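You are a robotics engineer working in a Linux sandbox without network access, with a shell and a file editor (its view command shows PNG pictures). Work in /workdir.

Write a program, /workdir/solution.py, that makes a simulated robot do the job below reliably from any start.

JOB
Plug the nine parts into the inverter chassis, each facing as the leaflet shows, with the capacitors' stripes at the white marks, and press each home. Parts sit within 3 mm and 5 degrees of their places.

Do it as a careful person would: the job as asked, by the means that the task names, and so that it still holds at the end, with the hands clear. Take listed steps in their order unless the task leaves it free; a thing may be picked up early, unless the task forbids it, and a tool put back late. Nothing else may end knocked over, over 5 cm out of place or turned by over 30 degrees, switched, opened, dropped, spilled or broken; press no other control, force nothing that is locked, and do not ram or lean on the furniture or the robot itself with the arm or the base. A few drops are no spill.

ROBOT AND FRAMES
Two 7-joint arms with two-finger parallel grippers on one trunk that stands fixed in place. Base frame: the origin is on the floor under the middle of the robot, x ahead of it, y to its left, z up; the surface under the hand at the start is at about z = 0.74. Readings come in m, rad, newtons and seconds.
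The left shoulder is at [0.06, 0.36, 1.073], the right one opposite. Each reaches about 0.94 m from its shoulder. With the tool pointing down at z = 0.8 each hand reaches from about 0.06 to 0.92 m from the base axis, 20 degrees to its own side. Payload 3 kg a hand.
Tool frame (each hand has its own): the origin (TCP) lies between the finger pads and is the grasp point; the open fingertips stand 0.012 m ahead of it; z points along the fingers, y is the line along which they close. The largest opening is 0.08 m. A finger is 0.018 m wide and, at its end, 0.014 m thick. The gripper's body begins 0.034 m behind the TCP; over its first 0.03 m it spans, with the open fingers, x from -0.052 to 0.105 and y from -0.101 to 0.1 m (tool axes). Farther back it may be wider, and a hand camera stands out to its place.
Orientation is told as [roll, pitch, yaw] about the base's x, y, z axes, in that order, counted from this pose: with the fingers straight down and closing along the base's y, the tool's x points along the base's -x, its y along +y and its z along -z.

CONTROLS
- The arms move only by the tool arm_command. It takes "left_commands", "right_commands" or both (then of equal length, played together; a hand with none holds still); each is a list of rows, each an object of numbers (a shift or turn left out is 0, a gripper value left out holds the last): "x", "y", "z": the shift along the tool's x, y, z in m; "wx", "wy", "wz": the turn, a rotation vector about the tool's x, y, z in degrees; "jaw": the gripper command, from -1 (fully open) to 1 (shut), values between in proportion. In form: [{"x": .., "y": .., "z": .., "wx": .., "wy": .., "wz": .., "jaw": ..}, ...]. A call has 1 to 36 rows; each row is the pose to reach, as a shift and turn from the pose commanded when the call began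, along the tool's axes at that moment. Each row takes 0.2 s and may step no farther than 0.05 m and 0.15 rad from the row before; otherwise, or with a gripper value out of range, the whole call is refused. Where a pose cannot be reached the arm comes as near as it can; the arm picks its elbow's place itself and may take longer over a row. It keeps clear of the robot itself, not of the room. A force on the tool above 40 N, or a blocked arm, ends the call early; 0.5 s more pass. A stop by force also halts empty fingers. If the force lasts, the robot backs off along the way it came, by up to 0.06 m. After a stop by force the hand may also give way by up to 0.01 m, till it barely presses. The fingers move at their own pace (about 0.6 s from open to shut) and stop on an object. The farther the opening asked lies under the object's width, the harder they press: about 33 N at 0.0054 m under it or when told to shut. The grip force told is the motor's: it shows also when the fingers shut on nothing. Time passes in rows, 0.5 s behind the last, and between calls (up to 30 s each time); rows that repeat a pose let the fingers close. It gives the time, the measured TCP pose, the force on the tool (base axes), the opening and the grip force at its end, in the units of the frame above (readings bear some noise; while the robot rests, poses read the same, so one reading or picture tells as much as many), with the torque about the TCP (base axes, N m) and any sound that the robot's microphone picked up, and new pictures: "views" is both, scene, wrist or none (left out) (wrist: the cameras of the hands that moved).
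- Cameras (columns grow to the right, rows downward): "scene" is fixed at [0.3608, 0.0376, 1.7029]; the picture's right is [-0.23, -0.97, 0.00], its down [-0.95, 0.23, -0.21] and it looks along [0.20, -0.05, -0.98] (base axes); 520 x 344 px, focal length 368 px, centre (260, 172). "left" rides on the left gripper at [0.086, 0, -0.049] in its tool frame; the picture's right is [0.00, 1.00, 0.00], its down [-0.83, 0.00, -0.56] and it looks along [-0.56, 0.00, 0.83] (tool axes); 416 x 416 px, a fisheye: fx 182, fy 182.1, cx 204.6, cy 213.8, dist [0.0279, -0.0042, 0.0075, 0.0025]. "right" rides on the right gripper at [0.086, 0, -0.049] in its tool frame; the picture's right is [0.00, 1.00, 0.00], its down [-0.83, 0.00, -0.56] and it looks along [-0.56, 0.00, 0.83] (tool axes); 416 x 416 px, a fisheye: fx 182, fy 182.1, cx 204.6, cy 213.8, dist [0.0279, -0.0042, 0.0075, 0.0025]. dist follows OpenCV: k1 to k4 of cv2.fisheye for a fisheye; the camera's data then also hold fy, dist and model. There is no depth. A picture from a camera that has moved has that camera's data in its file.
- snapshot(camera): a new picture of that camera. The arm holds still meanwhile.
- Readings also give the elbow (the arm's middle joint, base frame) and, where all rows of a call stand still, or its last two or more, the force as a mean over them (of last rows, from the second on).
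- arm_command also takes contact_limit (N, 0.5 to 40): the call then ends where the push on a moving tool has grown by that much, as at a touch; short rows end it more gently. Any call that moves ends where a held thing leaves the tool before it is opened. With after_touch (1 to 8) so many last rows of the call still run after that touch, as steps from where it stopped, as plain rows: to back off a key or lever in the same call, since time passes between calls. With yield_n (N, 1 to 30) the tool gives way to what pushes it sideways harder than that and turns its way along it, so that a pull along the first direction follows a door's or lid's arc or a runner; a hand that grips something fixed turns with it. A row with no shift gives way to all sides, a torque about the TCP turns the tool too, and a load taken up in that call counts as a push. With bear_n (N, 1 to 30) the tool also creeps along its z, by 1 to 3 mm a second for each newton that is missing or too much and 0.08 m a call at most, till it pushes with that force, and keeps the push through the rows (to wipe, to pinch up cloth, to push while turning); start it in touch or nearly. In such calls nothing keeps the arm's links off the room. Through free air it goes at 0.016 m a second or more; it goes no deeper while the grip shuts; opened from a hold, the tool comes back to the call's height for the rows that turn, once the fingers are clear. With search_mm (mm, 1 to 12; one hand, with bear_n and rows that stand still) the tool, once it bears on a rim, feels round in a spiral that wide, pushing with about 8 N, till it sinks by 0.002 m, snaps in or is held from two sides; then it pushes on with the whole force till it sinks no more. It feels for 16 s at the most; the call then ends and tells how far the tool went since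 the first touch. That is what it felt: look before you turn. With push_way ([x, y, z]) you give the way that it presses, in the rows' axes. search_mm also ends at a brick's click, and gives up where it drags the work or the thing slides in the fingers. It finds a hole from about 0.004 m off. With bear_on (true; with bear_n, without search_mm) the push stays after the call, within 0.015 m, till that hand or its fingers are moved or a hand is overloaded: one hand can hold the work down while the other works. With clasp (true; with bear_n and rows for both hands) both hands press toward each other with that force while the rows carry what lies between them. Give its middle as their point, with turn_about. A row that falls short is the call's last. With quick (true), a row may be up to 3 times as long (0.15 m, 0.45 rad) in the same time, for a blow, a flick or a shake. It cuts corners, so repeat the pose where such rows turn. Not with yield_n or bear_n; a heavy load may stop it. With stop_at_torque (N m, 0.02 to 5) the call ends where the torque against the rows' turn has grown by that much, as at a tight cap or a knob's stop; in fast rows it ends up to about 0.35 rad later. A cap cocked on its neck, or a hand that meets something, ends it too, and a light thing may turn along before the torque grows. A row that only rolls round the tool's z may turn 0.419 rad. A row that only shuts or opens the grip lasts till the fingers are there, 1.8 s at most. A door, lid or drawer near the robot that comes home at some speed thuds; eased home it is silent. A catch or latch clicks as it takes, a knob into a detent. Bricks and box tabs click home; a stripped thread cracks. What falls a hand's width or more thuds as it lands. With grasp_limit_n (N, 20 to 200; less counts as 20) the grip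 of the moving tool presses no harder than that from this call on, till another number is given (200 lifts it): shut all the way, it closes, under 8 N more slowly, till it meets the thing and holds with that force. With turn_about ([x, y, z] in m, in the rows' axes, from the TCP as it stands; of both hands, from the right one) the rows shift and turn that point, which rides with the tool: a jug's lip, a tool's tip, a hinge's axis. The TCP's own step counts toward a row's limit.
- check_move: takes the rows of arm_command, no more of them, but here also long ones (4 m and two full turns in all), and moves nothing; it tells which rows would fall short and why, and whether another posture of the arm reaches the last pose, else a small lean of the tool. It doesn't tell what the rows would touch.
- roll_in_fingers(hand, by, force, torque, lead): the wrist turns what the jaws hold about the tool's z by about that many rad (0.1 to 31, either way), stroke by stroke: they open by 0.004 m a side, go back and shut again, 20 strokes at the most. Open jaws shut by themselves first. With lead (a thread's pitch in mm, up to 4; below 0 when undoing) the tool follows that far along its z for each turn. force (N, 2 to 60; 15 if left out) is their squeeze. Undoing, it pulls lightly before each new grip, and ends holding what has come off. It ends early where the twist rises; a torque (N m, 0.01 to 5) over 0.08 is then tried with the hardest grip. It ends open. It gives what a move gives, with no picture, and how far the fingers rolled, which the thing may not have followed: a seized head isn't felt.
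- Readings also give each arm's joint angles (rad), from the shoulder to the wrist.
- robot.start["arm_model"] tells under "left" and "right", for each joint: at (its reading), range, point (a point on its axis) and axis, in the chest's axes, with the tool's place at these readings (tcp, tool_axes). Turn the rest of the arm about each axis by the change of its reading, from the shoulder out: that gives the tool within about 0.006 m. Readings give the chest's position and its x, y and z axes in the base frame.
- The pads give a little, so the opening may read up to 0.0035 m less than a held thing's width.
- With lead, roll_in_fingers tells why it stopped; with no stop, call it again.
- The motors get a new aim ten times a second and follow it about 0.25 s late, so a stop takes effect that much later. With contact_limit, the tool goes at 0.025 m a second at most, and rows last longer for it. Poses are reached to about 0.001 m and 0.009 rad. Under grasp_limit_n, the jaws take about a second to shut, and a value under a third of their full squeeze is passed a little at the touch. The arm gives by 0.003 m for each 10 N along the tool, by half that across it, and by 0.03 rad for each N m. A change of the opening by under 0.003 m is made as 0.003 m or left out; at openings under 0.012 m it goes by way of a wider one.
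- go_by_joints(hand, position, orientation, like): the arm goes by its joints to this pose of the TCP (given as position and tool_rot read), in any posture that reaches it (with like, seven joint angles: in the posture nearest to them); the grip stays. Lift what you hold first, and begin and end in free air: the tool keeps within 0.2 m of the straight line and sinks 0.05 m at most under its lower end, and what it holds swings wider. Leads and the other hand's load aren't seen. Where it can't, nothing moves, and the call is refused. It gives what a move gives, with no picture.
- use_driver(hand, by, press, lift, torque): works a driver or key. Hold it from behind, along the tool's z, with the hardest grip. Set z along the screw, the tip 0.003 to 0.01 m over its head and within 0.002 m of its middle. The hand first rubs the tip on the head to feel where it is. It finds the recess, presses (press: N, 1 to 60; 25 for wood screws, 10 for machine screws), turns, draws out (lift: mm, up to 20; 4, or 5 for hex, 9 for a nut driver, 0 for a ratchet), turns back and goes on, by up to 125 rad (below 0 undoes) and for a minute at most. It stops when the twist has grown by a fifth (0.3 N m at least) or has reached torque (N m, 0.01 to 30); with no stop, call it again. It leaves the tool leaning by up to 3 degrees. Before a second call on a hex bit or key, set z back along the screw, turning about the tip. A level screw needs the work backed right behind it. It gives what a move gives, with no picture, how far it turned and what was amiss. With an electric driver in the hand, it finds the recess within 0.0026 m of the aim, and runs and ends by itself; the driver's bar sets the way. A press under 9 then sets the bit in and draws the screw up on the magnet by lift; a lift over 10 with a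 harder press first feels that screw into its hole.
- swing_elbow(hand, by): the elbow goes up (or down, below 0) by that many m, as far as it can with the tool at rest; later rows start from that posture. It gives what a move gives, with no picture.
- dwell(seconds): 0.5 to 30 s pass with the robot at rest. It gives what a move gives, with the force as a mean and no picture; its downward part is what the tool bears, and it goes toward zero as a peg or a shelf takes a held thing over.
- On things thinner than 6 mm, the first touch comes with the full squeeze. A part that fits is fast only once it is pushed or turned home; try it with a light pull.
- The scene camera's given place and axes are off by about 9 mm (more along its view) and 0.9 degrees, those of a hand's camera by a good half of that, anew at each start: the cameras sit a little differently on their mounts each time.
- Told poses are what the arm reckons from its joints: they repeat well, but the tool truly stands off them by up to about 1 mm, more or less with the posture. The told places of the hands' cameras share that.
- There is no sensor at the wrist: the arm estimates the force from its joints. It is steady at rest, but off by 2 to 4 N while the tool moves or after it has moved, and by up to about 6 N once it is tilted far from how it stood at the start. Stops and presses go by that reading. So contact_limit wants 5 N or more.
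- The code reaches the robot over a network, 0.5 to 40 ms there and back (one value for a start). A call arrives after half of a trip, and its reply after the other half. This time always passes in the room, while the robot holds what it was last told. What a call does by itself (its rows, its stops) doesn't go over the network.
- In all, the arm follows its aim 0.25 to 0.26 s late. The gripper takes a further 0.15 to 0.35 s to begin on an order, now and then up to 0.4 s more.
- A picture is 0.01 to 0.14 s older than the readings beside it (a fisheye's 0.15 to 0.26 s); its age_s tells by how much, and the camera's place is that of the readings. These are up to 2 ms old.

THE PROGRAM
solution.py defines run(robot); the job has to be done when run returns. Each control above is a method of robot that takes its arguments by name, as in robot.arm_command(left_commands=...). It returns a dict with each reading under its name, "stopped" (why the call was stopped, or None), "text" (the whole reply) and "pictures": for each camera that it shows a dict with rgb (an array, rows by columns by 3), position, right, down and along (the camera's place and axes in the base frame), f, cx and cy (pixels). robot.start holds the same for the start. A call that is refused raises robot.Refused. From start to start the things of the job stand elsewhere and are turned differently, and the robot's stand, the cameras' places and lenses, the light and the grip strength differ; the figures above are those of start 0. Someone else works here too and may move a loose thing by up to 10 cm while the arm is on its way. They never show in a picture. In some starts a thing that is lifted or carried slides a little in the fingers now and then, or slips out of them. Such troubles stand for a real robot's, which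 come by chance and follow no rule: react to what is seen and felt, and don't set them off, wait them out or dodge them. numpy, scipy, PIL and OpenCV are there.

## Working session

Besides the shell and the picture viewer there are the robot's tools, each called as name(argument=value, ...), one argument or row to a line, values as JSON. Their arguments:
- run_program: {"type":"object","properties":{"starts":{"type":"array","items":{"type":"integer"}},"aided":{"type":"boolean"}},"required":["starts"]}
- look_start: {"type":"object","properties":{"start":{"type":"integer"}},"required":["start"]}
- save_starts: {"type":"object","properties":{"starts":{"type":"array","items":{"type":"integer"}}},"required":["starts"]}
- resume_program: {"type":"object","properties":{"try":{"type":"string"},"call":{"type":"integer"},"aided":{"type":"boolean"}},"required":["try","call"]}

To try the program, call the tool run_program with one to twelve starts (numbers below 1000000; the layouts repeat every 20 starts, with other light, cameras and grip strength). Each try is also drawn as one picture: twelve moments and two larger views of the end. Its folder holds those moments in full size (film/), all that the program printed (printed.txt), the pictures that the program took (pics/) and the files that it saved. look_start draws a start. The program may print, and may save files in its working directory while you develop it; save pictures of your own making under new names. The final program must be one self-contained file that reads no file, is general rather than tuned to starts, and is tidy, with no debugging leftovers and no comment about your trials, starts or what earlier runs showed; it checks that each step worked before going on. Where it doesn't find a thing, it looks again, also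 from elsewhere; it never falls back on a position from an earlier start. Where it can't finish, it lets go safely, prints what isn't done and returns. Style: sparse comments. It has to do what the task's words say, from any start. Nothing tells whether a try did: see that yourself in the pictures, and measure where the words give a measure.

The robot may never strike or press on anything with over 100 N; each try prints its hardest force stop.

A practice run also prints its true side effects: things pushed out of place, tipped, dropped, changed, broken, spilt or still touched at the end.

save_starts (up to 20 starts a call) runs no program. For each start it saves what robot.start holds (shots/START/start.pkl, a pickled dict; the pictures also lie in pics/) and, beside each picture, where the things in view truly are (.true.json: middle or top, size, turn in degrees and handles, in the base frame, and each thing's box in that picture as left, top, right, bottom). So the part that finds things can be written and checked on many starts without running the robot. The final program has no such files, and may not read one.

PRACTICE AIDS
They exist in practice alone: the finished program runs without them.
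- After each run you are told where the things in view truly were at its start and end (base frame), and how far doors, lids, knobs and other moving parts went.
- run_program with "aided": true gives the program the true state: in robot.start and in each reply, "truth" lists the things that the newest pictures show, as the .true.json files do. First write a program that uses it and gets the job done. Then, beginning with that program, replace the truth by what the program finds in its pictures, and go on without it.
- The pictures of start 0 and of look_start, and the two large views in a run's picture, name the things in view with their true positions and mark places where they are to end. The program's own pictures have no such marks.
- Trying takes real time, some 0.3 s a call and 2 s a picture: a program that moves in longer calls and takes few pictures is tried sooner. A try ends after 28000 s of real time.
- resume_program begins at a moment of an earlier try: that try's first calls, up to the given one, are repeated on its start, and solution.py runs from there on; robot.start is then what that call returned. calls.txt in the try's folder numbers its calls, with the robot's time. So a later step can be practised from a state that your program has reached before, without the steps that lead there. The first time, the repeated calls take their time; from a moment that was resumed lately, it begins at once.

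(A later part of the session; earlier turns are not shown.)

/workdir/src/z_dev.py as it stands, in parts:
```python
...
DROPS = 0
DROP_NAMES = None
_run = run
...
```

run_program(
  starts=[100,101,102,103,104,105,106,107,108,109,110,114],
)

```text
start 100: the program ran to its end; ended at 455 s after 178 calls; force stops 0; side effects: none; picture: runs/025_start100/film.png
truly, at the start (base frame, m): inverter chassis middle [0.563, 0.045, 0.768], turned -107.0 degrees; link capacitor middle [0.64, 0.318, 0.772], turned -90.0 degrees; link capacitor middle [0.64, 0.242, 0.772], turned -90.0 degrees; green terminal block middle [0.503, 0.331, 0.759], turned -179.0 degrees; cartridge fuse middle [0.544, 0.25, 0.76], turned -90.0 degrees; yellow relay middle [0.654, -0.167, 0.767], turned -94.0 degrees; orange terminal block middle [0.648, -0.247, 0.761], turned -94.0 degrees; driver card middle [0.593, -0.162, 0.77], turned -94.0 degrees; driver card middle [0.587, -0.242, 0.77], turned -94.0 degrees; control module middle [0.536, -0.245, 0.757], turned 132.0 degrees; module tray middle [0.591, -0.202, 0.747], turned -94.0 degrees; capacitor tray middle [0.59, 0.28, 0.749], turned -90.0 degrees; yellow banana plug middle [0.772, -0.256, 0.751], turned -90.0 degrees; green banana plug middle [0.772, 0.296, 0.751], turned -90.0 degrees; yellow banana plug middle [0.772, -0.216, 0.751], turned -90.0 degrees; green banana plug middle [0.772, 0.336, 0.751], turned -90.0 degrees
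truly, at the end (base frame, m): inverter chassis middle [0.469, 0.05, 0.768], turned -106.0 degrees; link capacitor middle [0.52, 0.06, 0.806], turned -107.0 degrees; link capacitor middle [0.536, 0.116, 0.806], turned -107.0 degrees; green terminal block middle [0.444, 0.149, 0.795], turned -106.0 degrees; cartridge fuse middle [0.484, 0.121, 0.792], turned -106.0 degrees; yellow relay middle [0.506, 0.004, 0.802], turned -106.0 degrees; orange terminal block middle [0.491, -0.047, 0.795], turned -106.0 degrees; driver card middle [0.465, 0.044, 0.805], turned -106.0 degrees; driver card middle [0.446, -0.02, 0.805], turned -106.0 degrees; control module middle [0.423, 0.072, 0.793], turned -106.0 degrees; capacitor tray middle [0.588, 0.28, 0.749], turned -90.0 degrees; grey t-shirt middle [0.709, 0.66, 0.769], its own corners (two of the hem, then the upper outer ends) [[0.613, 0.786, 0.745], [0.607, 0.582, 0.742], [0.684, 0.743, 0.759], [0.788, 0.711, 0.769]], the middle of its top edge [0.805, 0.736, 0.742], 21% lying open
All nine parts are home.

start 101: the program ran to its end; ended at 504 s after 194 calls; force stops 0; side effects: none; picture: runs/025_start101/film.png
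truly, at the start (base frame, m): inverter chassis middle [0.615, 0.153, 0.768], turned 23.0 degrees; link capacitor middle [0.69, 0.418, 0.772], turned -90.0 degrees; link capacitor middle [0.69, 0.342, 0.772], turned -90.0 degrees; green terminal block middle [0.498, 0.314, 0.751], turned 37.0 degrees; cartridge fuse middle [0.594, 0.35, 0.76], turned -90.0 degrees; yellow relay middle [0.682, -0.043, 0.767], turned -92.0 degrees; orange terminal block middle [0.679, -0.123, 0.761], turned -92.0 degrees; driver card middle [0.622, -0.041, 0.77], turned -92.0 degrees; driver card middle [0.619, -0.121, 0.77], turned -92.0 degrees; control module middle [0.557, -0.031, 0.756], turned -124.0 degrees; module tray middle [0.621, -0.081, 0.747], turned -92.0 degrees; capacitor tray middle [0.64, 0.38, 0.749], turned -90.0 degrees
truly, at the end (base frame, m): inverter chassis middle [0.615, 0.153, 0.768], turned 22.0 degrees; link capacitor middle [0.575, 0.186, 0.806], turned 23.0 degrees; link capacitor middle [0.521, 0.164, 0.806], turned 22.0 degrees; green terminal block middle [0.553, 0.071, 0.795], turned 23.0 degrees; cartridge fuse middle [0.551, 0.12, 0.792], turned 22.0 degrees; yellow relay middle [0.628, 0.21, 0.802], turned 23.0 degrees; orange terminal block middle [0.678, 0.231, 0.795], turned 22.0 degrees; driver card middle [0.623, 0.154, 0.805], turned 23.0 degrees; driver card middle [0.684, 0.179, 0.805], turned 22.0 degrees; control module middle [0.627, 0.104, 0.793], turned 23.0 degrees; capacitor tray middle [0.64, 0.38, 0.749], turned -90.0 degrees
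All nine parts are home.

start 102: the program ran to its end; ended at 461 s after 189 calls; force stops 0; side effects: none; picture: runs/025_start102/film.png
truly, at the start (base frame, m): inverter chassis middle [0.65, -0.007, 0.768], turned -98.0 degrees; link capacitor middle [0.69, 0.268, 0.772], turned -90.0 degrees; link capacitor middle [0.69, 0.192, 0.772], turned -90.0 degrees; green terminal block middle [0.63, 0.356, 0.748], turned 19.0 degrees; cartridge fuse middle [0.594, 0.2, 0.76], turned -90.0 degrees; yellow relay middle [0.7, -0.21, 0.767], turned -90.0 degrees; orange terminal block middle [0.7, -0.29, 0.761], turned -90.0 degrees; driver card middle [0.639, -0.21, 0.77], turned -90.0 degrees; driver card middle [0.639, -0.29, 0.77], turned -90.0 degrees; control module middle [0.554, -0.297, 0.757], turned 95.0 degrees; module tray middle [0.64, -0.25, 0.747], turned -90.0 degrees; capacitor tray middle [0.64, 0.23, 0.749], turned -90.0 degrees
truly, at the end (base frame, m): inverter chassis middle [0.65, -0.007, 0.768], turned -98.0 degrees; link capacitor middle [0.699, 0.01, 0.806], turned -99.0 degrees; link capacitor middle [0.707, 0.067, 0.806], turned -98.0 degrees; green terminal block middle [0.611, 0.088, 0.795], turned -98.0 degrees; cartridge fuse middle [0.654, 0.065, 0.792], turned -98.0 degrees; yellow relay middle [0.693, -0.048, 0.802], turned -99.0 degrees; orange terminal block middle [0.685, -0.101, 0.795], turned -98.0 degrees; driver card middle [0.646, -0.014, 0.805], turned -99.0 degrees; driver card middle [0.637, -0.08, 0.805], turned -99.0 degrees; control module middle [0.601, 0.008, 0.793], turned -98.0 degrees
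All nine parts are home.

start 103: the program ran to its end; ended at 490 s after 192 calls; force stops 0; side effects: none; picture: runs/025_start103/film.png
truly, at the start (base frame, m): inverter chassis middle [0.557, -0.041, 0.768], turned 7.0 degrees; link capacitor middle [0.694, 0.263, 0.772], turned -93.0 degrees; link capacitor middle [0.69, 0.187, 0.772], turned -93.0 degrees; green terminal block middle [0.565, 0.24, 0.753], turned 137.0 degrees; cartridge fuse middle [0.594, 0.2, 0.76], turned -93.0 degrees; yellow relay middle [0.7, -0.21, 0.767], turned -90.0 degrees; orange terminal block middle [0.7, -0.29, 0.761], turned -90.0 degrees; driver card middle [0.639, -0.21, 0.77], turned -90.0 degrees; driver card middle [0.639, -0.29, 0.77], turned -90.0 degrees; control module middle [0.512, -0.235, 0.751], turned 96.0 degrees; capacitor tray middle [0.642, 0.228, 0.749], turned -93.0 degrees; module tray middle [0.64, -0.25, 0.747], turned -90.0 degrees; green banana plug middle [0.822, 0.246, 0.751], turned -90.0 degrees; green banana plug middle [0.822, 0.286, 0.751], turned -90.0 degrees; black banana plug middle [0.822, 0.322, 0.751], turned -90.0 degrees; black banana plug middle [0.822, 0.362, 0.751], turned -90.0 degrees
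truly, at the end (base frame, m): inverter chassis middle [0.557, -0.04, 0.768], turned 7.0 degrees; link capacitor middle [0.527, 0.002, 0.806], turned 8.0 degrees; link capacitor middle [0.47, -0.005, 0.806], turned 8.0 degrees; green terminal block middle [0.476, -0.103, 0.795], turned 7.0 degrees; cartridge fuse middle [0.486, -0.055, 0.792], turned 7.0 degrees; yellow relay middle [0.584, 0.012, 0.802], turned 7.0 degrees; orange terminal block middle [0.638, 0.018, 0.795], turned 6.0 degrees; driver card middle [0.565, -0.042, 0.805], turned 7.0 degrees; driver card middle [0.63, -0.034, 0.805], turned 7.0 degrees; control module middle [0.555, -0.091, 0.793], turned 7.0 degrees; module tray middle [0.639, -0.25, 0.747], turned -90.0 degrees
All nine parts are home.

start 104: the program ran to its end; ended at 429 s after 171 calls; force stops 0; side effects: none; picture: runs/025_start104/film.png
truly, at the start (base frame, m): inverter chassis middle [0.53, 0.144, 0.768], turned 13.0 degrees; link capacitor middle [0.637, 0.43, 0.772], turned -82.0 degrees; link capacitor middle [0.648, 0.355, 0.772], turned -82.0 degrees; green terminal block middle [0.582, 0.433, 0.759], turned 173.0 degrees; cartridge fuse middle [0.551, 0.35, 0.76], turned -82.0 degrees; yellow relay middle [0.642, -0.063, 0.767], turned -91.0 degrees; orange terminal block middle [0.64, -0.143, 0.761], turned -91.0 degrees; driver card middle [0.582, -0.062, 0.77], turned -91.0 degrees; driver card middle [0.58, -0.142, 0.77], turned -91.0 degrees; control module middle [0.521, -0.1, 0.759], turned -91.0 degrees; module tray middle [0.581, -0.102, 0.747], turned -91.0 degrees; yellow banana plug middle [0.772, -0.116, 0.751], turned -90.0 degrees; yellow banana plug middle [0.772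, -0.156, 0.751], turned -90.0 degrees; blue banana plug middle [0.772, -0.192, 0.751], turned -90.0 degrees; blue banana plug middle [0.772, -0.232, 0.751], turned -90.0 degrees; white banana plug middle [0.772, -0.268, 0.751], turned -90.0 degrees
truly, at the end (base frame, m): inverter chassis middle [0.529, 0.144, 0.768], turned 13.0 degrees; link capacitor middle [0.496, 0.183, 0.806], turned 13.0 degrees; link capacitor middle [0.439, 0.17, 0.806], turned 13.0 degrees; green terminal block middle [0.455, 0.073, 0.795], turned 13.0 degrees; cartridge fuse middle [0.461, 0.122, 0.792], turned 13.0 degrees; yellow relay middle [0.552, 0.198, 0.802], turned 13.0 degrees; orange terminal block middle [0.605, 0.211, 0.795], turned 13.0 degrees; driver card middle [0.538, 0.143, 0.805], turned 13.0 degrees; driver card middle [0.602, 0.158, 0.805], turned 13.0 degrees; control module middle [0.533, 0.094, 0.793], turned 13.0 degrees; capacitor tray middle [0.593, 0.386, 0.749], turned -82.0 degrees
All nine parts are home.

start 105: the program ran to its end; ended at 437 s after 175 calls; force stops 0; side effects: none; picture: runs/025_start105/film.png
truly, at the start (base frame, m): inverter chassis middle [0.599, -0.072, 0.768], turned -90.0 degrees; link capacitor middle [0.64, 0.218, 0.772], turned -90.0 degrees; link capacitor middle [0.64, 0.142, 0.772], turned -90.0 degrees; green terminal block middle [0.581, 0.248, 0.759], turned 125.0 degrees; cartridge fuse middle [0.544, 0.15, 0.76], turned -90.0 degrees; yellow relay middle [0.659, -0.265, 0.767], turned -89.0 degrees; orange terminal block middle [0.66, -0.345, 0.761], turned -89.0 degrees; driver card middle [0.598, -0.266, 0.77], turned -89.0 degrees; driver card middle [0.6, -0.346, 0.77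], turned -89.0 degrees; control module middle [0.517, -0.249, 0.757], turned -80.0 degrees; capacitor tray middle [0.59, 0.18, 0.749], turned -90.0 degrees; module tray middle [0.6, -0.306, 0.747], turned -89.0 degrees; blue banana plug middle [0.772, -0.392, 0.751], turned -90.0 degrees; blue banana plug middle [0.772, -0.432, 0.751], turned -90.0 degrees; yellow banana plug middle [0.772, -0.356, 0.751], turned -90.0 degrees; white banana plug middle [0.772, -0.468, 0.751], turned -90.0 degrees
truly, at the end (base frame, m): inverter chassis middle [0.597, -0.073, 0.768], turned -89.0 degrees; link capacitor middle [0.642, -0.048, 0.806], turned -89.0 degrees; link capacitor middle [0.641, 0.01, 0.806], turned -91.0 degrees; green terminal block middle [0.543, 0.014, 0.795], turned -89.0 degrees; cartridge fuse middle [0.589, -0.001, 0.792], turned -89.0 degrees; yellow relay middle [0.646, -0.105, 0.802], turned -89.0 degrees; orange terminal block middle [0.647, -0.159, 0.795], turned -89.0 degrees; driver card middle [0.595, -0.081, 0.805], turned -89.0 degrees; driver card middle [0.596, -0.147, 0.805], turned -89.0 degrees; control module middle [0.547, -0.066, 0.793], turned -89.0 degrees; module tray middle [0.599, -0.306, 0.747], turned -89.0 degrees; grey t-shirt middle [0.709, 0.56, 0.769], its own corners (two of the hem, then the upper outer ends) [[0.613, 0.686, 0.745], [0.607, 0.482, 0.742], [0.684, 0.643, 0.759], [0.788, 0.611, 0.769]], the middle of its top edge [0.805, 0.636, 0.742], 21% lying open
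All nine parts are home.

start 106: the program ran to its end; ended at 486 s after 195 calls; force stops 0; side effects: none; picture: runs/025_start106/film.png
truly, at the start (base frame, m): inverter chassis middle [0.638, 0.047, 0.768], turned -92.0 degrees; link capacitor middle [0.69, 0.318, 0.772], turned -90.0 degrees; link capacitor middle [0.69, 0.242, 0.772], turned -90.0 degrees; green terminal block middle [0.507, 0.234, 0.748], turned 80.0 degrees; cartridge fuse middle [0.594, 0.25, 0.76], turned -90.0 degrees; yellow relay middle [0.675, -0.146, 0.767], turned -85.0 degrees; orange terminal block middle [0.682, -0.225, 0.761], turned -85.0 degrees; driver card middle [0.615, -0.151, 0.77], turned -85.0 degrees; driver card middle [0.622, -0.231, 0.77], turned -85.0 degrees; control module middle [0.546, -0.243, 0.756], turned -74.0 degrees; capacitor tray middle [0.64, 0.28, 0.749], turned -90.0 degrees; module tray middle [0.619, -0.191, 0.747], turned -85.0 degrees; green banana plug middle [0.822, 0.296, 0.751], turned -90.0 degrees; green banana plug middle [0.822, 0.336, 0.751], turned -90.0 degrees; black banana plug middle [0.822, 0.372, 0.751], turned -90.0 degrees; black banana plug middle [0.822, 0.412, 0.751], turned -90.0 degrees
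truly, at the end (base frame, m): inverter chassis middle [0.638, 0.047, 0.768], turned -92.0 degrees; link capacitor middle [0.684, 0.069, 0.806], turned -94.0 degrees; link capacitor middle [0.687, 0.127, 0.806], turned -93.0 degrees; green terminal block middle [0.589, 0.137, 0.795], turned -93.0 degrees; cartridge fuse middle [0.634, 0.119, 0.792], turned -92.0 degrees; yellow relay middle [0.684, 0.011, 0.802], turned -92.0 degrees; orange terminal block middle [0.682, -0.043, 0.795], turned -92.0 degrees; driver card middle [0.635, 0.039, 0.805], turned -92.0 degrees; driver card middle [0.632, -0.027, 0.805], turned -92.0 degrees; control module middle [0.588, 0.057, 0.793], turned -93.0 degrees; capacitor tray middle [0.64, 0.28, 0.749], turned -90.0 degrees
All nine parts are home.

start 107: the program ran to its end; ended at 729 s after 276 calls; force stops 0; side effects: none; picture: runs/025_start107/film.png
truly, at the start (base frame, m): inverter chassis middle [0.565, 0.142, 0.768], turned 66.0 degrees; link capacitor middle [0.64, 0.418, 0.772], turned -90.0 degrees; link capacitor middle [0.64, 0.342, 0.772], turned -90.0 degrees; green terminal block middle [0.583, 0.384, 0.759], turned -11.0 degrees; cartridge fuse middle [0.544, 0.35, 0.76], turned -90.0 degrees; yellow relay middle [0.653, -0.063, 0.767], turned -92.0 degrees; orange terminal block middle [0.65, -0.143, 0.761], turned -92.0 degrees; driver card middle [0.592, -0.062, 0.77], turned -92.0 degrees; driver card middle [0.59, -0.142, 0.77], turned -92.0 degrees; control module middle [0.512, -0.139, 0.757], turned 117.0 degrees; module tray middle [0.592, -0.102, 0.747], turned -92.0 degrees; yellow banana plug middle [0.772, -0.156, 0.751], turned -90.0 degrees; blue banana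 plug middle [0.772, -0.192, 0.751], turned -90.0 degrees; yellow banana plug middle [0.772, -0.116, 0.751], turned -90.0 degrees; blue banana plug middle [0.772, -0.232, 0.751], turned -90.0 degrees; white banana plug middle [0.772, -0.268, 0.751], turned -90.0 degrees
truly, at the end (base frame, m): inverter chassis middle [0.566, 0.142, 0.768], turned 66.0 degrees; link capacitor middle [0.514, 0.139, 0.806], turned 67.0 degrees; link capacitor middle [0.49, 0.086, 0.806], turned 66.0 degrees; green terminal block middle [0.577, 0.04, 0.795], turned 66.0 degrees; cartridge fuse middle [0.542, 0.074, 0.792], turned 66.0 degrees; yellow relay middle [0.536, 0.192, 0.802], turned 65.0 degrees; orange terminal block middle [0.558, 0.241, 0.795], turned 66.0 degrees; driver card middle [0.572, 0.147, 0.805], turned 66.0 degrees; driver card middle [0.599, 0.208, 0.805], turned 65.0 degrees; control module middle [0.608, 0.114, 0.793], turned 66.0 degrees; capacitor tray middle [0.59, 0.38, 0.749], turned -90.0 degrees
relay: the left arm stopped in row 4 (left hand): the held thing left the tool; the commanded pose is now the measured one
relay: the right arm doesn't reach its aim
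second capacitor: the left arm stopped in row 4 (left hand): the held thing left the tool; the commanded pose is now the measured one
All nine parts are home.

start 108: the program ran to its end; ended at 493 s after 184 calls; force stops 0; side effects: none; picture: runs/025_start108/film.png
truly, at the start (base frame, m): inverter chassis middle [0.516, -0.011, 0.768], turned 124.0 degrees; link capacitor middle [0.64, 0.268, 0.772], turned -90.0 degrees; link capacitor middle [0.64, 0.192, 0.772], turned -90.0 degrees; green terminal block middle [0.544, 0.302, 0.756], turned -169.0 degrees; cartridge fuse middle [0.544, 0.2, 0.76], turned -90.0 degrees; yellow relay middle [0.65, -0.21, 0.767], turned -90.0 degrees; orange terminal block middle [0.65, -0.29, 0.761], turned -90.0 degrees; driver card middle [0.589, -0.21, 0.77], turned -90.0 degrees; driver card middle [0.589, -0.29, 0.77], turned -90.0 degrees; control module middle [0.554, -0.203, 0.757], turned -88.0 degrees; module tray middle [0.59, -0.25, 0.747], turned -90.0 degrees; capacitor tray middle [0.59, 0.23, 0.749], turned -90.0 degrees; green banana plug middle [0.772, 0.246, 0.751], turned -90.0 degrees; green banana plug middle [0.772, 0.286, 0.751], turned -90.0 degrees; yellow banana plug middle [0.772, -0.266, 0.751], turned -90.0 degrees; yellow banana plug middle [0.772, -0.306, 0.751], turned -90.0 degrees
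truly, at the end (base frame, m): inverter chassis middle [0.516, -0.012, 0.768], turned 124.0 degrees; link capacitor middle [0.491, -0.057, 0.806], turned 124.0 degrees; link capacitor middle [0.524, -0.105, 0.806], turned 126.0 degrees; green terminal block middle [0.608, -0.056, 0.795], turned 124.0 degrees; cartridge fuse middle [0.561, -0.068, 0.792], turned 124.0 degrees; yellow relay middle [0.457, -0.01, 0.802], turned 124.0 degrees; orange terminal block middle [0.427, 0.035, 0.795], turned 124.0 degrees; driver card middle [0.514, -0.003, 0.805], turned 124.0 degrees; driver card middle [0.477, 0.051, 0.805], turned 125.0 degrees; control module middle [0.562, 0.01, 0.793], turned 124.0 degrees; grey t-shirt middle [0.709, 0.61, 0.769], its own corners (two of the hem, then the upper outer ends) [[0.613, 0.736, 0.745], [0.607, 0.532, 0.742], [0.684, 0.693, 0.759], [0.788, 0.661, 0.769]], the middle of its top edge [0.805, 0.686, 0.742], 21% lying open; module tray middle [0.59, -0.25, 0.747], turned -90.0 degrees; capacitor tray middle [0.59, 0.23, 0.749], turned -90.0 degrees
All nine parts are home.

start 109: the program ran to its end; ended at 468 s after 180 calls; force stops 0; side effects: none; picture: runs/025_start109/film.png
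truly, at the start (base frame, m): inverter chassis middle [0.584, 0.09, 0.768], turned -162.0 degrees; link capacitor middle [0.74, 0.368, 0.772], turned -90.0 degrees; link capacitor middle [0.74, 0.292, 0.772], turned -90.0 degrees; green terminal block middle [0.693, 0.433, 0.754], turned 24.0 degrees; cartridge fuse middle [0.644, 0.3, 0.76], turned -90.0 degrees; yellow relay middle [0.748, -0.105, 0.767], turned -84.0 degrees; orange terminal block middle [0.756, -0.185, 0.761], turned -84.0 degrees; driver card middle [0.688, -0.112, 0.77], turned -84.0 degrees; driver card middle [0.696, -0.191, 0.77], turned -84.0 degrees; control module middle [0.588, -0.217, 0.752], turned 109.0 degrees; capacitor tray middle [0.69, 0.33, 0.749], turned -90.0 degrees; module tray middle [0.692, -0.152, 0.747], turned -84.0 degrees; yellow banana plug middle [0.872, -0.166, 0.751], turned -90.0 degrees; yellow banana plug middle [0.872, -0.206, 0.751], turned -90.0 degrees; blue banana plug middle [0.872, -0.242, 0.751], turned -90.0 degrees; blue banana plug middle [0.872, -0.282, 0.751], turned -90.0 degrees
truly, at the end (base frame, m): inverter chassis middle [0.583, 0.09, 0.768], turned -162.0 degrees; link capacitor middle [0.621, 0.054, 0.806], turned -163.0 degrees; link capacitor middle [0.676, 0.072, 0.806], turned -162.0 degrees; green terminal block middle [0.65, 0.167, 0.795], turned -161.0 degrees; cartridge fuse middle [0.65, 0.118, 0.792], turned -162.0 degrees; yellow relay middle [0.566, 0.034, 0.802], turned -162.0 degrees; orange terminal block middle [0.515, 0.017, 0.795], turned -162.0 degrees; driver card middle [0.575, 0.09, 0.804], turned -162.0 degrees; driver card middle [0.512, 0.069, 0.805], turned -161.0 degrees; control module middle [0.575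, 0.14, 0.793], turned -161.0 degrees; capacitor tray middle [0.69, 0.33, 0.749], turned -90.0 degrees
All nine parts are home.

start 110: the program ran to its end; ended at 449 s after 178 calls; force stops 0; side effects: none; picture: runs/025_start110/film.png
truly, at the start (base frame, m): inverter chassis middle [0.571, 0.142, 0.768], turned -17.0 degrees; link capacitor middle [0.632, 0.408, 0.772], turned -94.0 degrees; link capacitor middle [0.627, 0.332, 0.772], turned -94.0 degrees; green terminal block middle [0.51, 0.443, 0.759], turned 74.0 degrees; cartridge fuse middle [0.532, 0.347, 0.76], turned -94.0 degrees; yellow relay middle [0.65, -0.051, 0.767], turned -93.0 degrees; orange terminal block middle [0.646, -0.131, 0.761], turned -93.0 degrees; driver card middle [0.59, -0.048, 0.77], turned -93.0 degrees; driver card middle [0.586, -0.128, 0.77], turned -93.0 degrees; control module middle [0.513, -0.037, 0.757], turned -48.0 degrees; module tray middle [0.588, -0.088, 0.747], turned -93.0 degrees; capacitor tray middle [0.58, 0.374, 0.749], turned -94.0 degrees; yellow banana plug middle [0.772, -0.116, 0.751], turned -90.0 degrees; yellow banana plug middle [0.772, -0.156, 0.751], turned -90.0 degrees; blue banana plug middle [0.772, -0.192, 0.751], turned -90.0 degrees; blue banana plug middle [0.772, -0.232, 0.751], turned -90.0 degrees
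truly, at the end (base frame, m): inverter chassis middle [0.571, 0.142, 0.768], turned -17.0 degrees; link capacitor middle [0.561, 0.193, 0.806], turned -17.0 degrees; link capacitor middle [0.506, 0.209, 0.806], turned -17.0 degrees; green terminal block middle [0.472, 0.117, 0.795], turned -17.0 degrees; cartridge fuse middle [0.5, 0.157, 0.792], turned -17.0 degrees; yellow relay middle [0.617, 0.178, 0.802], turned -16.0 degrees; orange terminal block middle [0.669, 0.162, 0.795], turned -17.0 degrees; driver card middle [0.578, 0.137, 0.805], turned -17.0 degrees; driver card middle [0.641, 0.118, 0.805], turned -16.0 degrees; control module middle [0.549, 0.096, 0.793], turned -17.0 degrees; capacitor tray middle [0.58, 0.374, 0.749], turned -94.0 degrees
All nine parts are home.

start 114: the program ran to its end; ended at 491 s after 182 calls; force stops 0; side effects: none; picture: runs/025_start114/film.png
truly, at the start (base frame, m): inverter chassis middle [0.539, -0.057, 0.768], turned 71.0 degrees; link capacitor middle [0.69, 0.218, 0.772], turned -90.0 degrees; link capacitor middle [0.69, 0.142, 0.772], turned -90.0 degrees; green terminal block middle [0.635, 0.282, 0.754], turned -14.0 degrees; cartridge fuse middle [0.594, 0.15, 0.76], turned -90.0 degrees; yellow relay middle [0.7, -0.26, 0.767], turned -90.0 degrees; orange terminal block middle [0.7, -0.34, 0.761], turned -90.0 degrees; driver card middle [0.639, -0.26, 0.77], turned -90.0 degrees; driver card middle [0.639, -0.34, 0.77], turned -90.0 degrees; control module middle [0.56, -0.336, 0.757], turned 178.0 degrees; capacitor tray middle [0.64, 0.18, 0.749], turned -90.0 degrees; module tray middle [0.64, -0.3, 0.747], turned -90.0 degrees; green banana plug middle [0.822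, 0.196, 0.751], turned -90.0 degrees; green banana plug middle [0.822, 0.236, 0.751], turned -90.0 degrees; black banana plug middle [0.822, 0.272, 0.751], turned -90.0 degrees; black banana plug middle [0.822, 0.312, 0.751], turned -90.0 degrees
truly, at the end (base frame, m): inverter chassis middle [0.539, -0.057, 0.768], turned 72.0 degrees; link capacitor middle [0.487, -0.066, 0.806], turned 74.0 degrees; link capacitor middle [0.469, -0.121, 0.806], turned 72.0 degrees; green terminal block middle [0.56, -0.157, 0.795], turned 72.0 degrees; cartridge fuse middle [0.522, -0.127, 0.792], turned 72.0 degrees; yellow relay middle [0.504, -0.01, 0.802], turned 72.0 degrees; orange terminal block middle [0.521, 0.041, 0.795], turned 72.0 degrees; driver card middle [0.544, -0.051, 0.805], turned 72.0 degrees; driver card middle [0.565, 0.012, 0.805], turned 72.0 degrees; control module middle [0.584, -0.081, 0.793], turned 71.0 degrees; module tray middle [0.639, -0.3, 0.747], turned -90.0 degrees; grey t-shirt middle [0.759, 0.56, 0.769], its own corners (two of the hem, then the upper outer ends) [[0.663, 0.686, 0.745], [0.657, 0.482, 0.742], [0.734, 0.643, 0.759], [0.838, 0.611, 0.769]], the middle of its top edge [0.855, 0.636, 0.742], 21% lying open
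All nine parts are home.
```

```bash
cd /workdir; python3 brief.py 025 | cut -c1-200; grep -l BUG runs/025*/notes.txt
```

```text
== 025_start100 v53 end None
v20 found green terminal block [0.5027, 0.3312, 0.7593] -179.77 0.36
v23 found control module [0.5366, -0.244, 0.7581] 132.46 0.49
v25 held fuse 0.48 [-0.6 -0.5 -0.3 | -0.00 -1.45 -0.13] 0.48 [-0.6 -0.5 -0.3 | -0.00 -1.45 -0.13] [0.48, 0.41, 0.0, 0.27, 0.37, -0.01]
== 025_start101 v56 end None
v20 found green terminal block [0.4971, 0.3141, 0.7512] -37.20 89.55
v23 found control module [0.558, -0.0315, 0.7572] -123.98 42.56
v26 plan green terminal block right 15.70 [0.0059, 0.0, 0.0303] 49.56 40.00 16.00 26.00 None [0.402, 0.034, 0.74] [0.0, 0.0, 1.0] 
== 025_start102 v56 end None
v20 found green terminal block [0.6304, 0.3561, 0.7488] 18.91 90.35
v23 found control module [0.554, -0.2966, 0.7573] 94.99 0.31
v26 plan green terminal block left 15.60 [0.0, -0.0079, 0.0303] 50.35 40.00 22.00 32.00 None [0.426, 0.046, 0.74] [0.0, 0.0, 1.0] 
v34 track chassis 0.70 0.23 [0.3 -0.7 0.3 | -0.12 -0.06 -0.10] 
== 025_start103 v56 end None
v20 found green terminal block [0.5651, 0.2399, 0.7537] 136.27 90.03
v23 found control module [0.5125, -0.2349, 0.7517] 95.34 43.27
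v26 plan green terminal block left 20.78 [0.0, -0.0137, 0.0265] 55.09 35.00 22.00 27.00 None [0.414, 0.142, 0.74] [0.0, 0.0, 1.0] 
== 025_start104 v51 end None
v20 found green terminal block [0.5816, 0.4331, 0.759] 172.11 0.82
v33 track first driver card 0.65 0.33 [-0.5 0.1 -0.0 | -0.15 -0.06 0.24] 
v37 held second driver card 0.66 [0.1 0.8 5.4 | -0.04 0.43 0.15] 0.47 [-0.6 0.9 -0.4 | 0.04 0.30 0.05] [0.47, 0.5, 0.66, 0.59, 0.14, 0.01]
== 025_start105 v53 end None
v20 found green terminal block [0.5815, 0.2483, 0.7597] 125.11 0.89
v23 found control module [0.5166, -0.2489, 0.7577] -79.65 0.36
v28 plug green terminal block True [1.1 -3.5 0.6 | 0.97 0.37 0.53]
== 025_start106 v56 end None
v20 found green terminal block [0.5069, 0.2346, 0.7494] 79.57 90.00
v23 found control module [0.5462, -0.2436, 0.7559] -73.98 43.07
v26 plan green terminal block right 15.49 [0.0, -0.0079, 0.0303] 50.00 40.00 22.00 32.00 None [0.422, 0.11, 0.74] [0.0, 0.0, 1.0] 
== 025_start107 v81 end None
v20 found green terminal block [0.5832, 0.3834, 0.7598] -11.79 0.62
v23 found control module [0.5127, -0.1389, 0.7574] 116.91 0.50
v40 held second driver card 0.68 [1.2 0.8 2.3 | 0.30 -0.57 0.15] 0.65 [2.0 0.7 0.4 | 0.20 -1.22 0.04] [0.65, 0.68, 0.67, 0.42, 0.28, 0.46]
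v42 TROUBLE relay the left arm stopped in row 4 (left hand): the held thing left the tool; the commanded pose is now the measured one 
v42 EVENT dropped relay [0.6511, -0.0635, 0.8676]
v48 EVENT flipped relay
v48 found relay [0.6795, -0.051, 0.7619] 91.30 83.37
v48 plan relay right 18.94 [-0.0, 0.0126, 0.0285] 23.38 60.00 28.50 38.50 None [0.358, -0.03, 0.74] [0.0, 0.0, 1.0] 
v49 miss [-56.4 19.4 -18.3 | 0.98 13.49 6.13]
v49 TROUBLE relay the right arm doesn't reach its aim 
v52 track module tray 0.81 1.00 [-1.6 3.6 0.3 | 0.10 -0.00 0.73] 
v52 plan relay right 12.41 [-0.0, 0.0122, 0.028] 0.00 59.92 28.20 38.20 None [0.358, -0.03, 0.74] [0.0, 0.0, 1.0] 
v61 TROUBLE second capacitor the left arm stopped in row 4 (left hand): the held thing left the tool; the commanded pose is now the measured one 
v61 EVENT dropped second capacitor [0.6395, 0.4169, 0.8655]
v67 found second capacitor [0.6377, 0.3766, 0.763] -38.65 89.27
v67 plan second capacitor left 17.73 [-0.0045, 0.0, 0.0297] 34.28 37.55 34.60 44.60 None [0.3699, 0.2284, 0.7404] [-0.3, 0.0, 1.0] 
v77 press 30 694.40 None [3.2, 2.0, 5.4] None
== 025_start108 v54 end None
v20 found green terminal block [0.5436, 0.3027, 0.7568] -71.22 90.25
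v23 found control module [0.5542, -0.2035, 0.7575] -87.62 1.14
v26 plan green terminal block right 15.04 [-0.0155, 0.0, 0.0226] 60.20 29.97 16.00 26.00 chassis [0.6084, -0.0552, 0.7815] [-0.0, -0.0, 1.0] 
v28 track chassis 0.66 0.05 [-0.8 0.6 -0.2 | -0.27 0.18 0.21] 
v28 plug green terminal block True [0.7 0.3 0.7 | -0.33 -2.56 -0.55]
v29 track chassis 0.63 -0.01 [-0.1 -0.2 -0.2 | -0.26 0.16 -0.12] 
v31 held orange terminal block 0.80 [0.8 0.1 6.8 | 0.01 3.00 -0.08] 0.20 [-0.9 -0.5 -0.8 | -0.07 -0.07 0.03] [0.2, 0.19, 0.76, 0.79, 0.8, 0.2]
v38 held first driver card 0.60 [1.2 -0.5 2.1 | 0.04 -0.80 -0.15] 0.53 [1.4 0.0 0.4 | -0.01 -0.80 0.02] [0.53, 0.6, 0.59, 0.38, -0.06, 0.36]
== 025_start109 v53 end None
v20 found green terminal block [0.6934, 0.4328, 0.7553] 24.26 0.33
v23 found control module [0.5877, -0.2167, 0.7519] 108.56 0.15
== 025_start110 v54 end None
v20 found green terminal block [0.5109, 0.4442, 0.759] 73.69 1.17
v23 found control module [0.5131, -0.037, 0.7575] -47.71 0.40
v46 held first capacitor 0.68 [3.0 0.9 -3.5 | 0.26 -1.53 0.08] 0.52 [-0.5 1.0 -0.2 | 0.26 0.38 -0.20] [0.52, 0.32, 0.12, 0.05, 0.68, 0.21]
== 025_start114 v53 end None
v20 found green terminal block [0.6367, 0.2808, 0.756] -13.70 1.39
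v23 found control module [0.5596, -0.3361, 0.7578] 178.06 0.41
```

View /workdir/runs/025_start107/film.png

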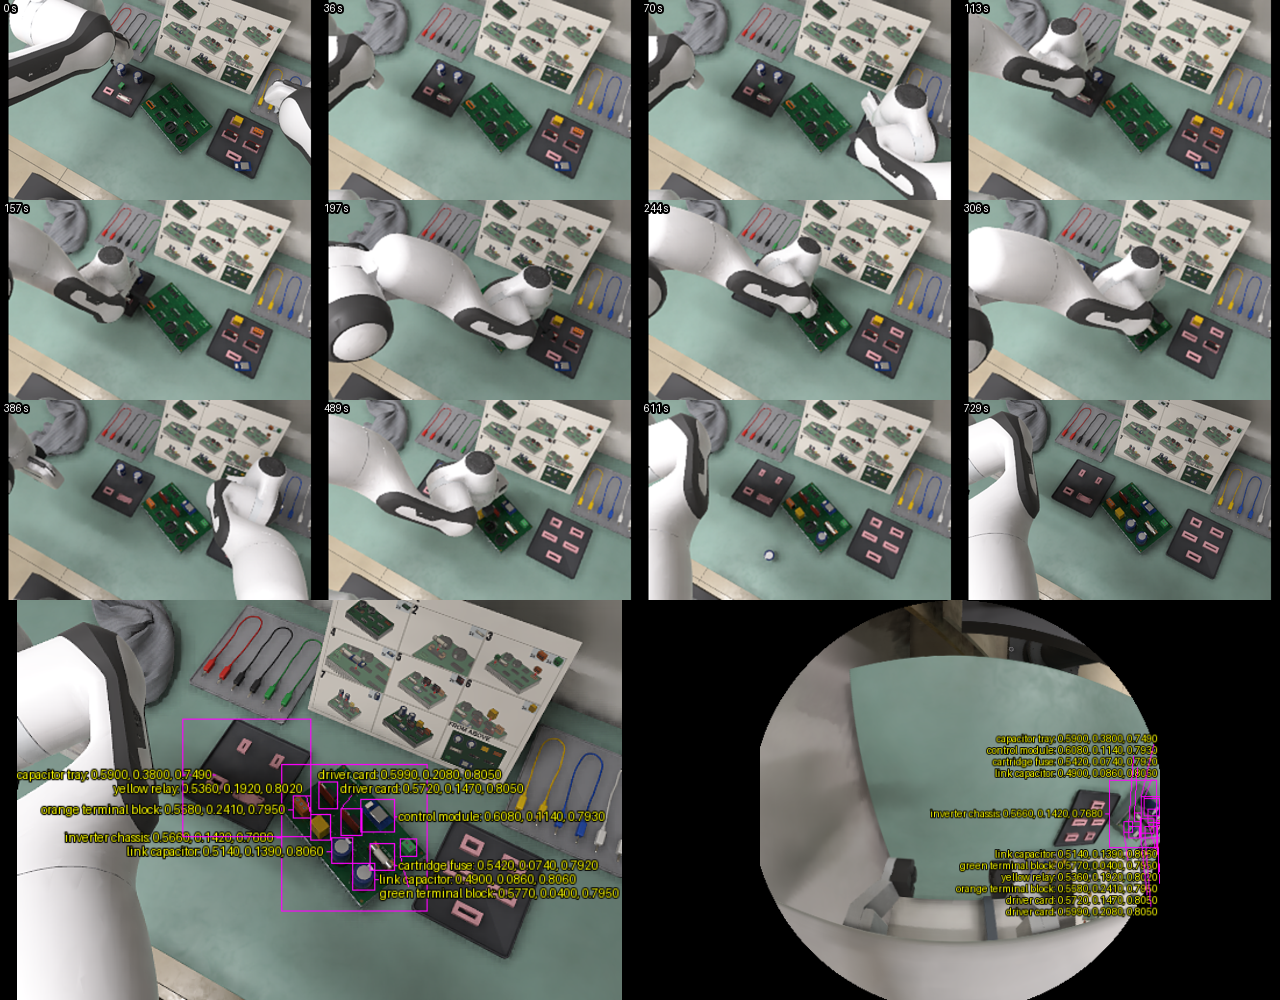

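```bash
cd /workdir && awk '$2 ~ /^v(7[0-9]|8[0-9])$/' runs/025_start107/notes.txt | cut -c1-220; echo; awk '$2 ~ /^v(4[1-9]|5[0-3])$/' runs/025_start107/notes.txt | grep -v " match " | cut -c1-220
```

```text
 118.5 v70 track second capacitor 0.62 0.99 [0.1 -0.3 0.1 | 0.87 -0.19 0.22] 
 123.1 v70 plan second capacitor right 2.41 [-0.0005, 0.0, 0.043] 7.53 10.03 34.60 44.60 chassis [0.5136, 0.1381, 0.7813] [0.0, -0.0, 1.0] 
 123.1 v70 check 19 every row is in reach
 123.3 v71 track second capacitor 0.90 0.99 [-0.3 0.1 -0.2 | 0.11 -0.03 -1.28] 
 123.3 v71 grip 34.20 [0.1 -0.2 0.5 | -0.25 0.06 -0.26] [1.5, -0.3, -0.4]
 123.7 v72 track chassis 0.70 0.94 [0.9 -0.3 -0.1 | -0.03 0.01 0.17] 
 123.9 v72 held second capacitor 0.79 [-0.5 -0.5 0.4 | -0.12 1.02 0.04] 0.79 [-0.5 -0.5 0.4 | -0.12 1.02 0.04] [0.79, 0.66, 0.11, 0.19, 0.72, 0.34]
 123.9 v72 press 30 637.60 snap [-0.5, -0.6, -0.3] stopped in row 6 (right hand): it sank and bears again, or is held from two sides; the commanded pose is now the measured one
 123.9 v72 plug second capacitor True [0.4 0.2 0.5 | 0.15 0.07 -0.36]
 124.3 v73 track chassis 0.69 0.93 [-0.2 -0.0 -0.4 | -0.03 0.01 -0.00] 
 124.5 v73 track second capacitor 0.82 0.99 [0.6 -0.0 0.1 | -0.17 -0.05 -2.06] 
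 125.5 v76 track chassis 0.81 0.82 [-0.7 0.6 -0.2 | -0.14 0.08 -0.27] 
 126.0 v76 track fuse 0.88 0.98 [-0.2 -0.1 0.1 | -0.04 0.54 -0.63] 
 126.4 v76 track green terminal block 0.85 0.70 [0.3 -0.0 0.1 | 0.24 -0.10 1.05] 
 126.9 v76 track orange terminal block 0.93 0.95 [-0.2 -0.4 0.5 | -0.53 0.30 0.07] 
 127.5 v76 track control module 0.79 0.96 [0.0 -0.4 -0.4 | -0.35 -0.03 0.19] 
 128.2 v76 track first driver card 0.80 0.98 [0.4 0.9 0.0 | 0.69 -0.41 -0.27] 
 128.8 v76 track second driver card 0.80 0.98 [0.1 0.1 0.0 | -0.04 0.01 -0.32] 
 129.2 v76 track relay 0.94 0.99 [0.2 -0.3 0.2 | -0.23 -0.49 0.01] 
 129.8 v76 track first capacitor 0.82 0.93 [0.2 -0.6 0.4 | -0.29 0.61 -0.07] 
 130.4 v76 track second capacitor 0.88 0.88 [-0.5 -0.2 0.8 | -0.10 0.14 -2.19] 
 134.1 v76 plan second capacitor left 1.90 [-0.0, -0.0, 0.043] 0.43 0.16 34.60 44.60 chassis [0.5134, 0.1384, 0.7811] [-0.0, -0.0, 1.0] 
 134.1 v76 check 8 every row is in reach
 134.5 v77 track chassis 0.77 0.98 [-0.1 -0.4 -0.2 | -0.05 0.07 -0.09] 
 134.7 v77 track second capacitor 0.88 0.93 [0.2 0.3 -0.1 | -0.11 -0.19 -0.01] 
 134.8 v77 grip 34.20 [-0.2 -0.3 -0.4 | -0.06 0.16 -0.10] [3.5, -0.8, 0.2]
 134.8 v77 press 30 694.40 None [3.2, 2.0, 5.4] None
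 135.2 v78 track chassis 0.71 0.96 [0.1 0.1 0.1 | -0.02 0.03 0.01] 
 135.4 v78 track second capacitor 0.87 0.93 [-0.4 -0.1 0.2 | -0.37 0.17 0.29] 
 136.4 v81 track chassis 0.80 0.82 [-0.0 0.3 -0.3 | -0.17 0.02 0.08] 
 136.8 v81 track fuse 0.87 0.97 [-0.3 0.0 -0.1 | -0.02 0.73 0.21] 
 137.2 v81 track green terminal block 0.87 0.71 [0.2 0.1 -0.0 | 0.17 -0.11 -0.48] 
 137.7 v81 track orange terminal block 0.91 0.96 [0.1 -0.3 -0.1 | -0.59 -0.11 0.17] 
 138.3 v81 track control module 0.80 0.96 [-0.1 0.0 0.0 | -0.19 0.32 -0.25] 
 138.9 v81 track first driver card 0.77 0.98 [0.3 0.0 0.1 | -0.15 -0.36 0.09] 
 139.5 v81 track second driver card 0.79 0.98 [0.5 -0.3 -0.4 | -0.08 -0.67 0.42] 
 139.8 v81 track relay 0.91 0.99 [0.3 -0.2 0.1 | -0.23 -0.58 0.42] 
 140.4 v81 track first capacitor 0.89 0.93 [0.1 -0.2 0.4 | -0.06 -0.05 0.53] 
 141.1 v81 track second capacitor 0.86 0.87 [0.3 -0.0 0.7 | 0.17 -0.18 1.49] 
 141.1 v81 end None

  68.1 v41 track chassis 0.79 0.81 [0.1 -0.4 0.1 | -0.04 0.09 0.01] 
  68.4 v41 track second driver card 0.82 0.93 [-0.0 -0.0 0.1 | 0.49 0.11 0.32] 
  72.8 v41 plan relay left 1.51 [0.0, -0.0003, 0.034] 5.09 4.96 28.50 38.50 chassis [0.5358, 0.1919, 0.7814] [-0.0, -0.0, 1.0] 
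  72.8 v41 check 18 every row is in reach
  73.2 v42 track module tray 0.65 1.00 [-0.6 -0.2 0.6 | 0.17 -0.10 -0.13] 
  73.4 v42 track relay 0.87 0.99 [-0.0 -0.1 -0.0 | 0.15 0.12 0.05] 
  73.5 v42 grip 28.50 [0.1 0.2 -0.6 | 0.10 -0.05 -0.10] [0.1, -0.8, 0.7]
  73.5 v42 TROUBLE relay the left arm stopped in row 4 (left hand): the held thing left the tool; the commanded pose is now the measured one 
  73.5 v42 EVENT dropped relay [0.6511, -0.0635, 0.8676]
  74.5 v45 track module tray 0.75 1.00 [0.5 0.4 -1.0 | 0.04 -0.19 0.53] 
  74.9 v45 seeds relay [[0.6511, -0.0635, 0.8676], [0.682, -0.054, 0.7523], [0.77, -0.114, 0.768], [0.75, -0.154, 0.7908], [0.822, 0.122, 0.8028]]
  82.6 v48 track relay 0.87 1.00 [-0.0 0.0 0.0 | 0.02 0.00 0.01] 
  82.6 v48 ink relay -1 -0.03 360.89
  82.6 v48 ink relay -1 -0.02 369.54
  82.6 v48 ink relay -1 -0.00 384.83
  82.6 v48 EVENT flipped relay
  82.6 v48 found relay [0.6795, -0.051, 0.7619] 91.30 83.37
  85.8 v48 plan relay right 18.94 [-0.0, 0.0126, 0.0285] 23.38 60.00 28.50 38.50 None [0.358, -0.03, 0.74] [0.0, 0.0, 1.0] 
  85.8 v48 check 16 every row is in reach
  86.2 v49 track module tray 0.69 0.99 [-0.2 -2.2 -0.7 | 0.23 -0.13 -0.18] 
  86.4 v49 track relay 0.93 0.99 [0.1 -0.5 1.8 | 0.46 -0.26 0.30] 
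  86.4 v49 grip 28.20 [-0.2 0.2 0.6 | 0.03 -0.08 0.09] [1.1, 1.6, -0.8]
  86.4 v49 miss [-56.4 19.4 -18.3 | 0.98 13.49 6.13]
  86.4 v49 TROUBLE relay the right arm doesn't reach its aim 
  87.3 v52 track module tray 0.81 1.00 [-1.6 3.6 0.3 | 0.10 -0.00 0.73] 
  87.5 v52 plan relay right 12.41 [-0.0, 0.0122, 0.028] 0.00 59.92 28.20 38.20 None [0.358, -0.03, 0.74] [0.0, 0.0, 1.0] 
  87.5 v52 check 6 every row is in reach
  87.8 v53 held relay 0.89 [1.6 0.7 1.2 | 0.15 -1.52 0.14] 0.89 [1.6 0.7 1.2 | 0.15 -1.52 0.14] [0.89, 0.26, 0.21, 0.1, 0.81, 0.56]
```

```bash
cd /workdir && sed -i 's/^DROP_NAMES = None/DROP_NAMES = ["fuse", "fuse", "control module"]/' src/z_dev.py && ./build.sh dev && cp -r src src_v6
```

```text
1951 solution.py
```

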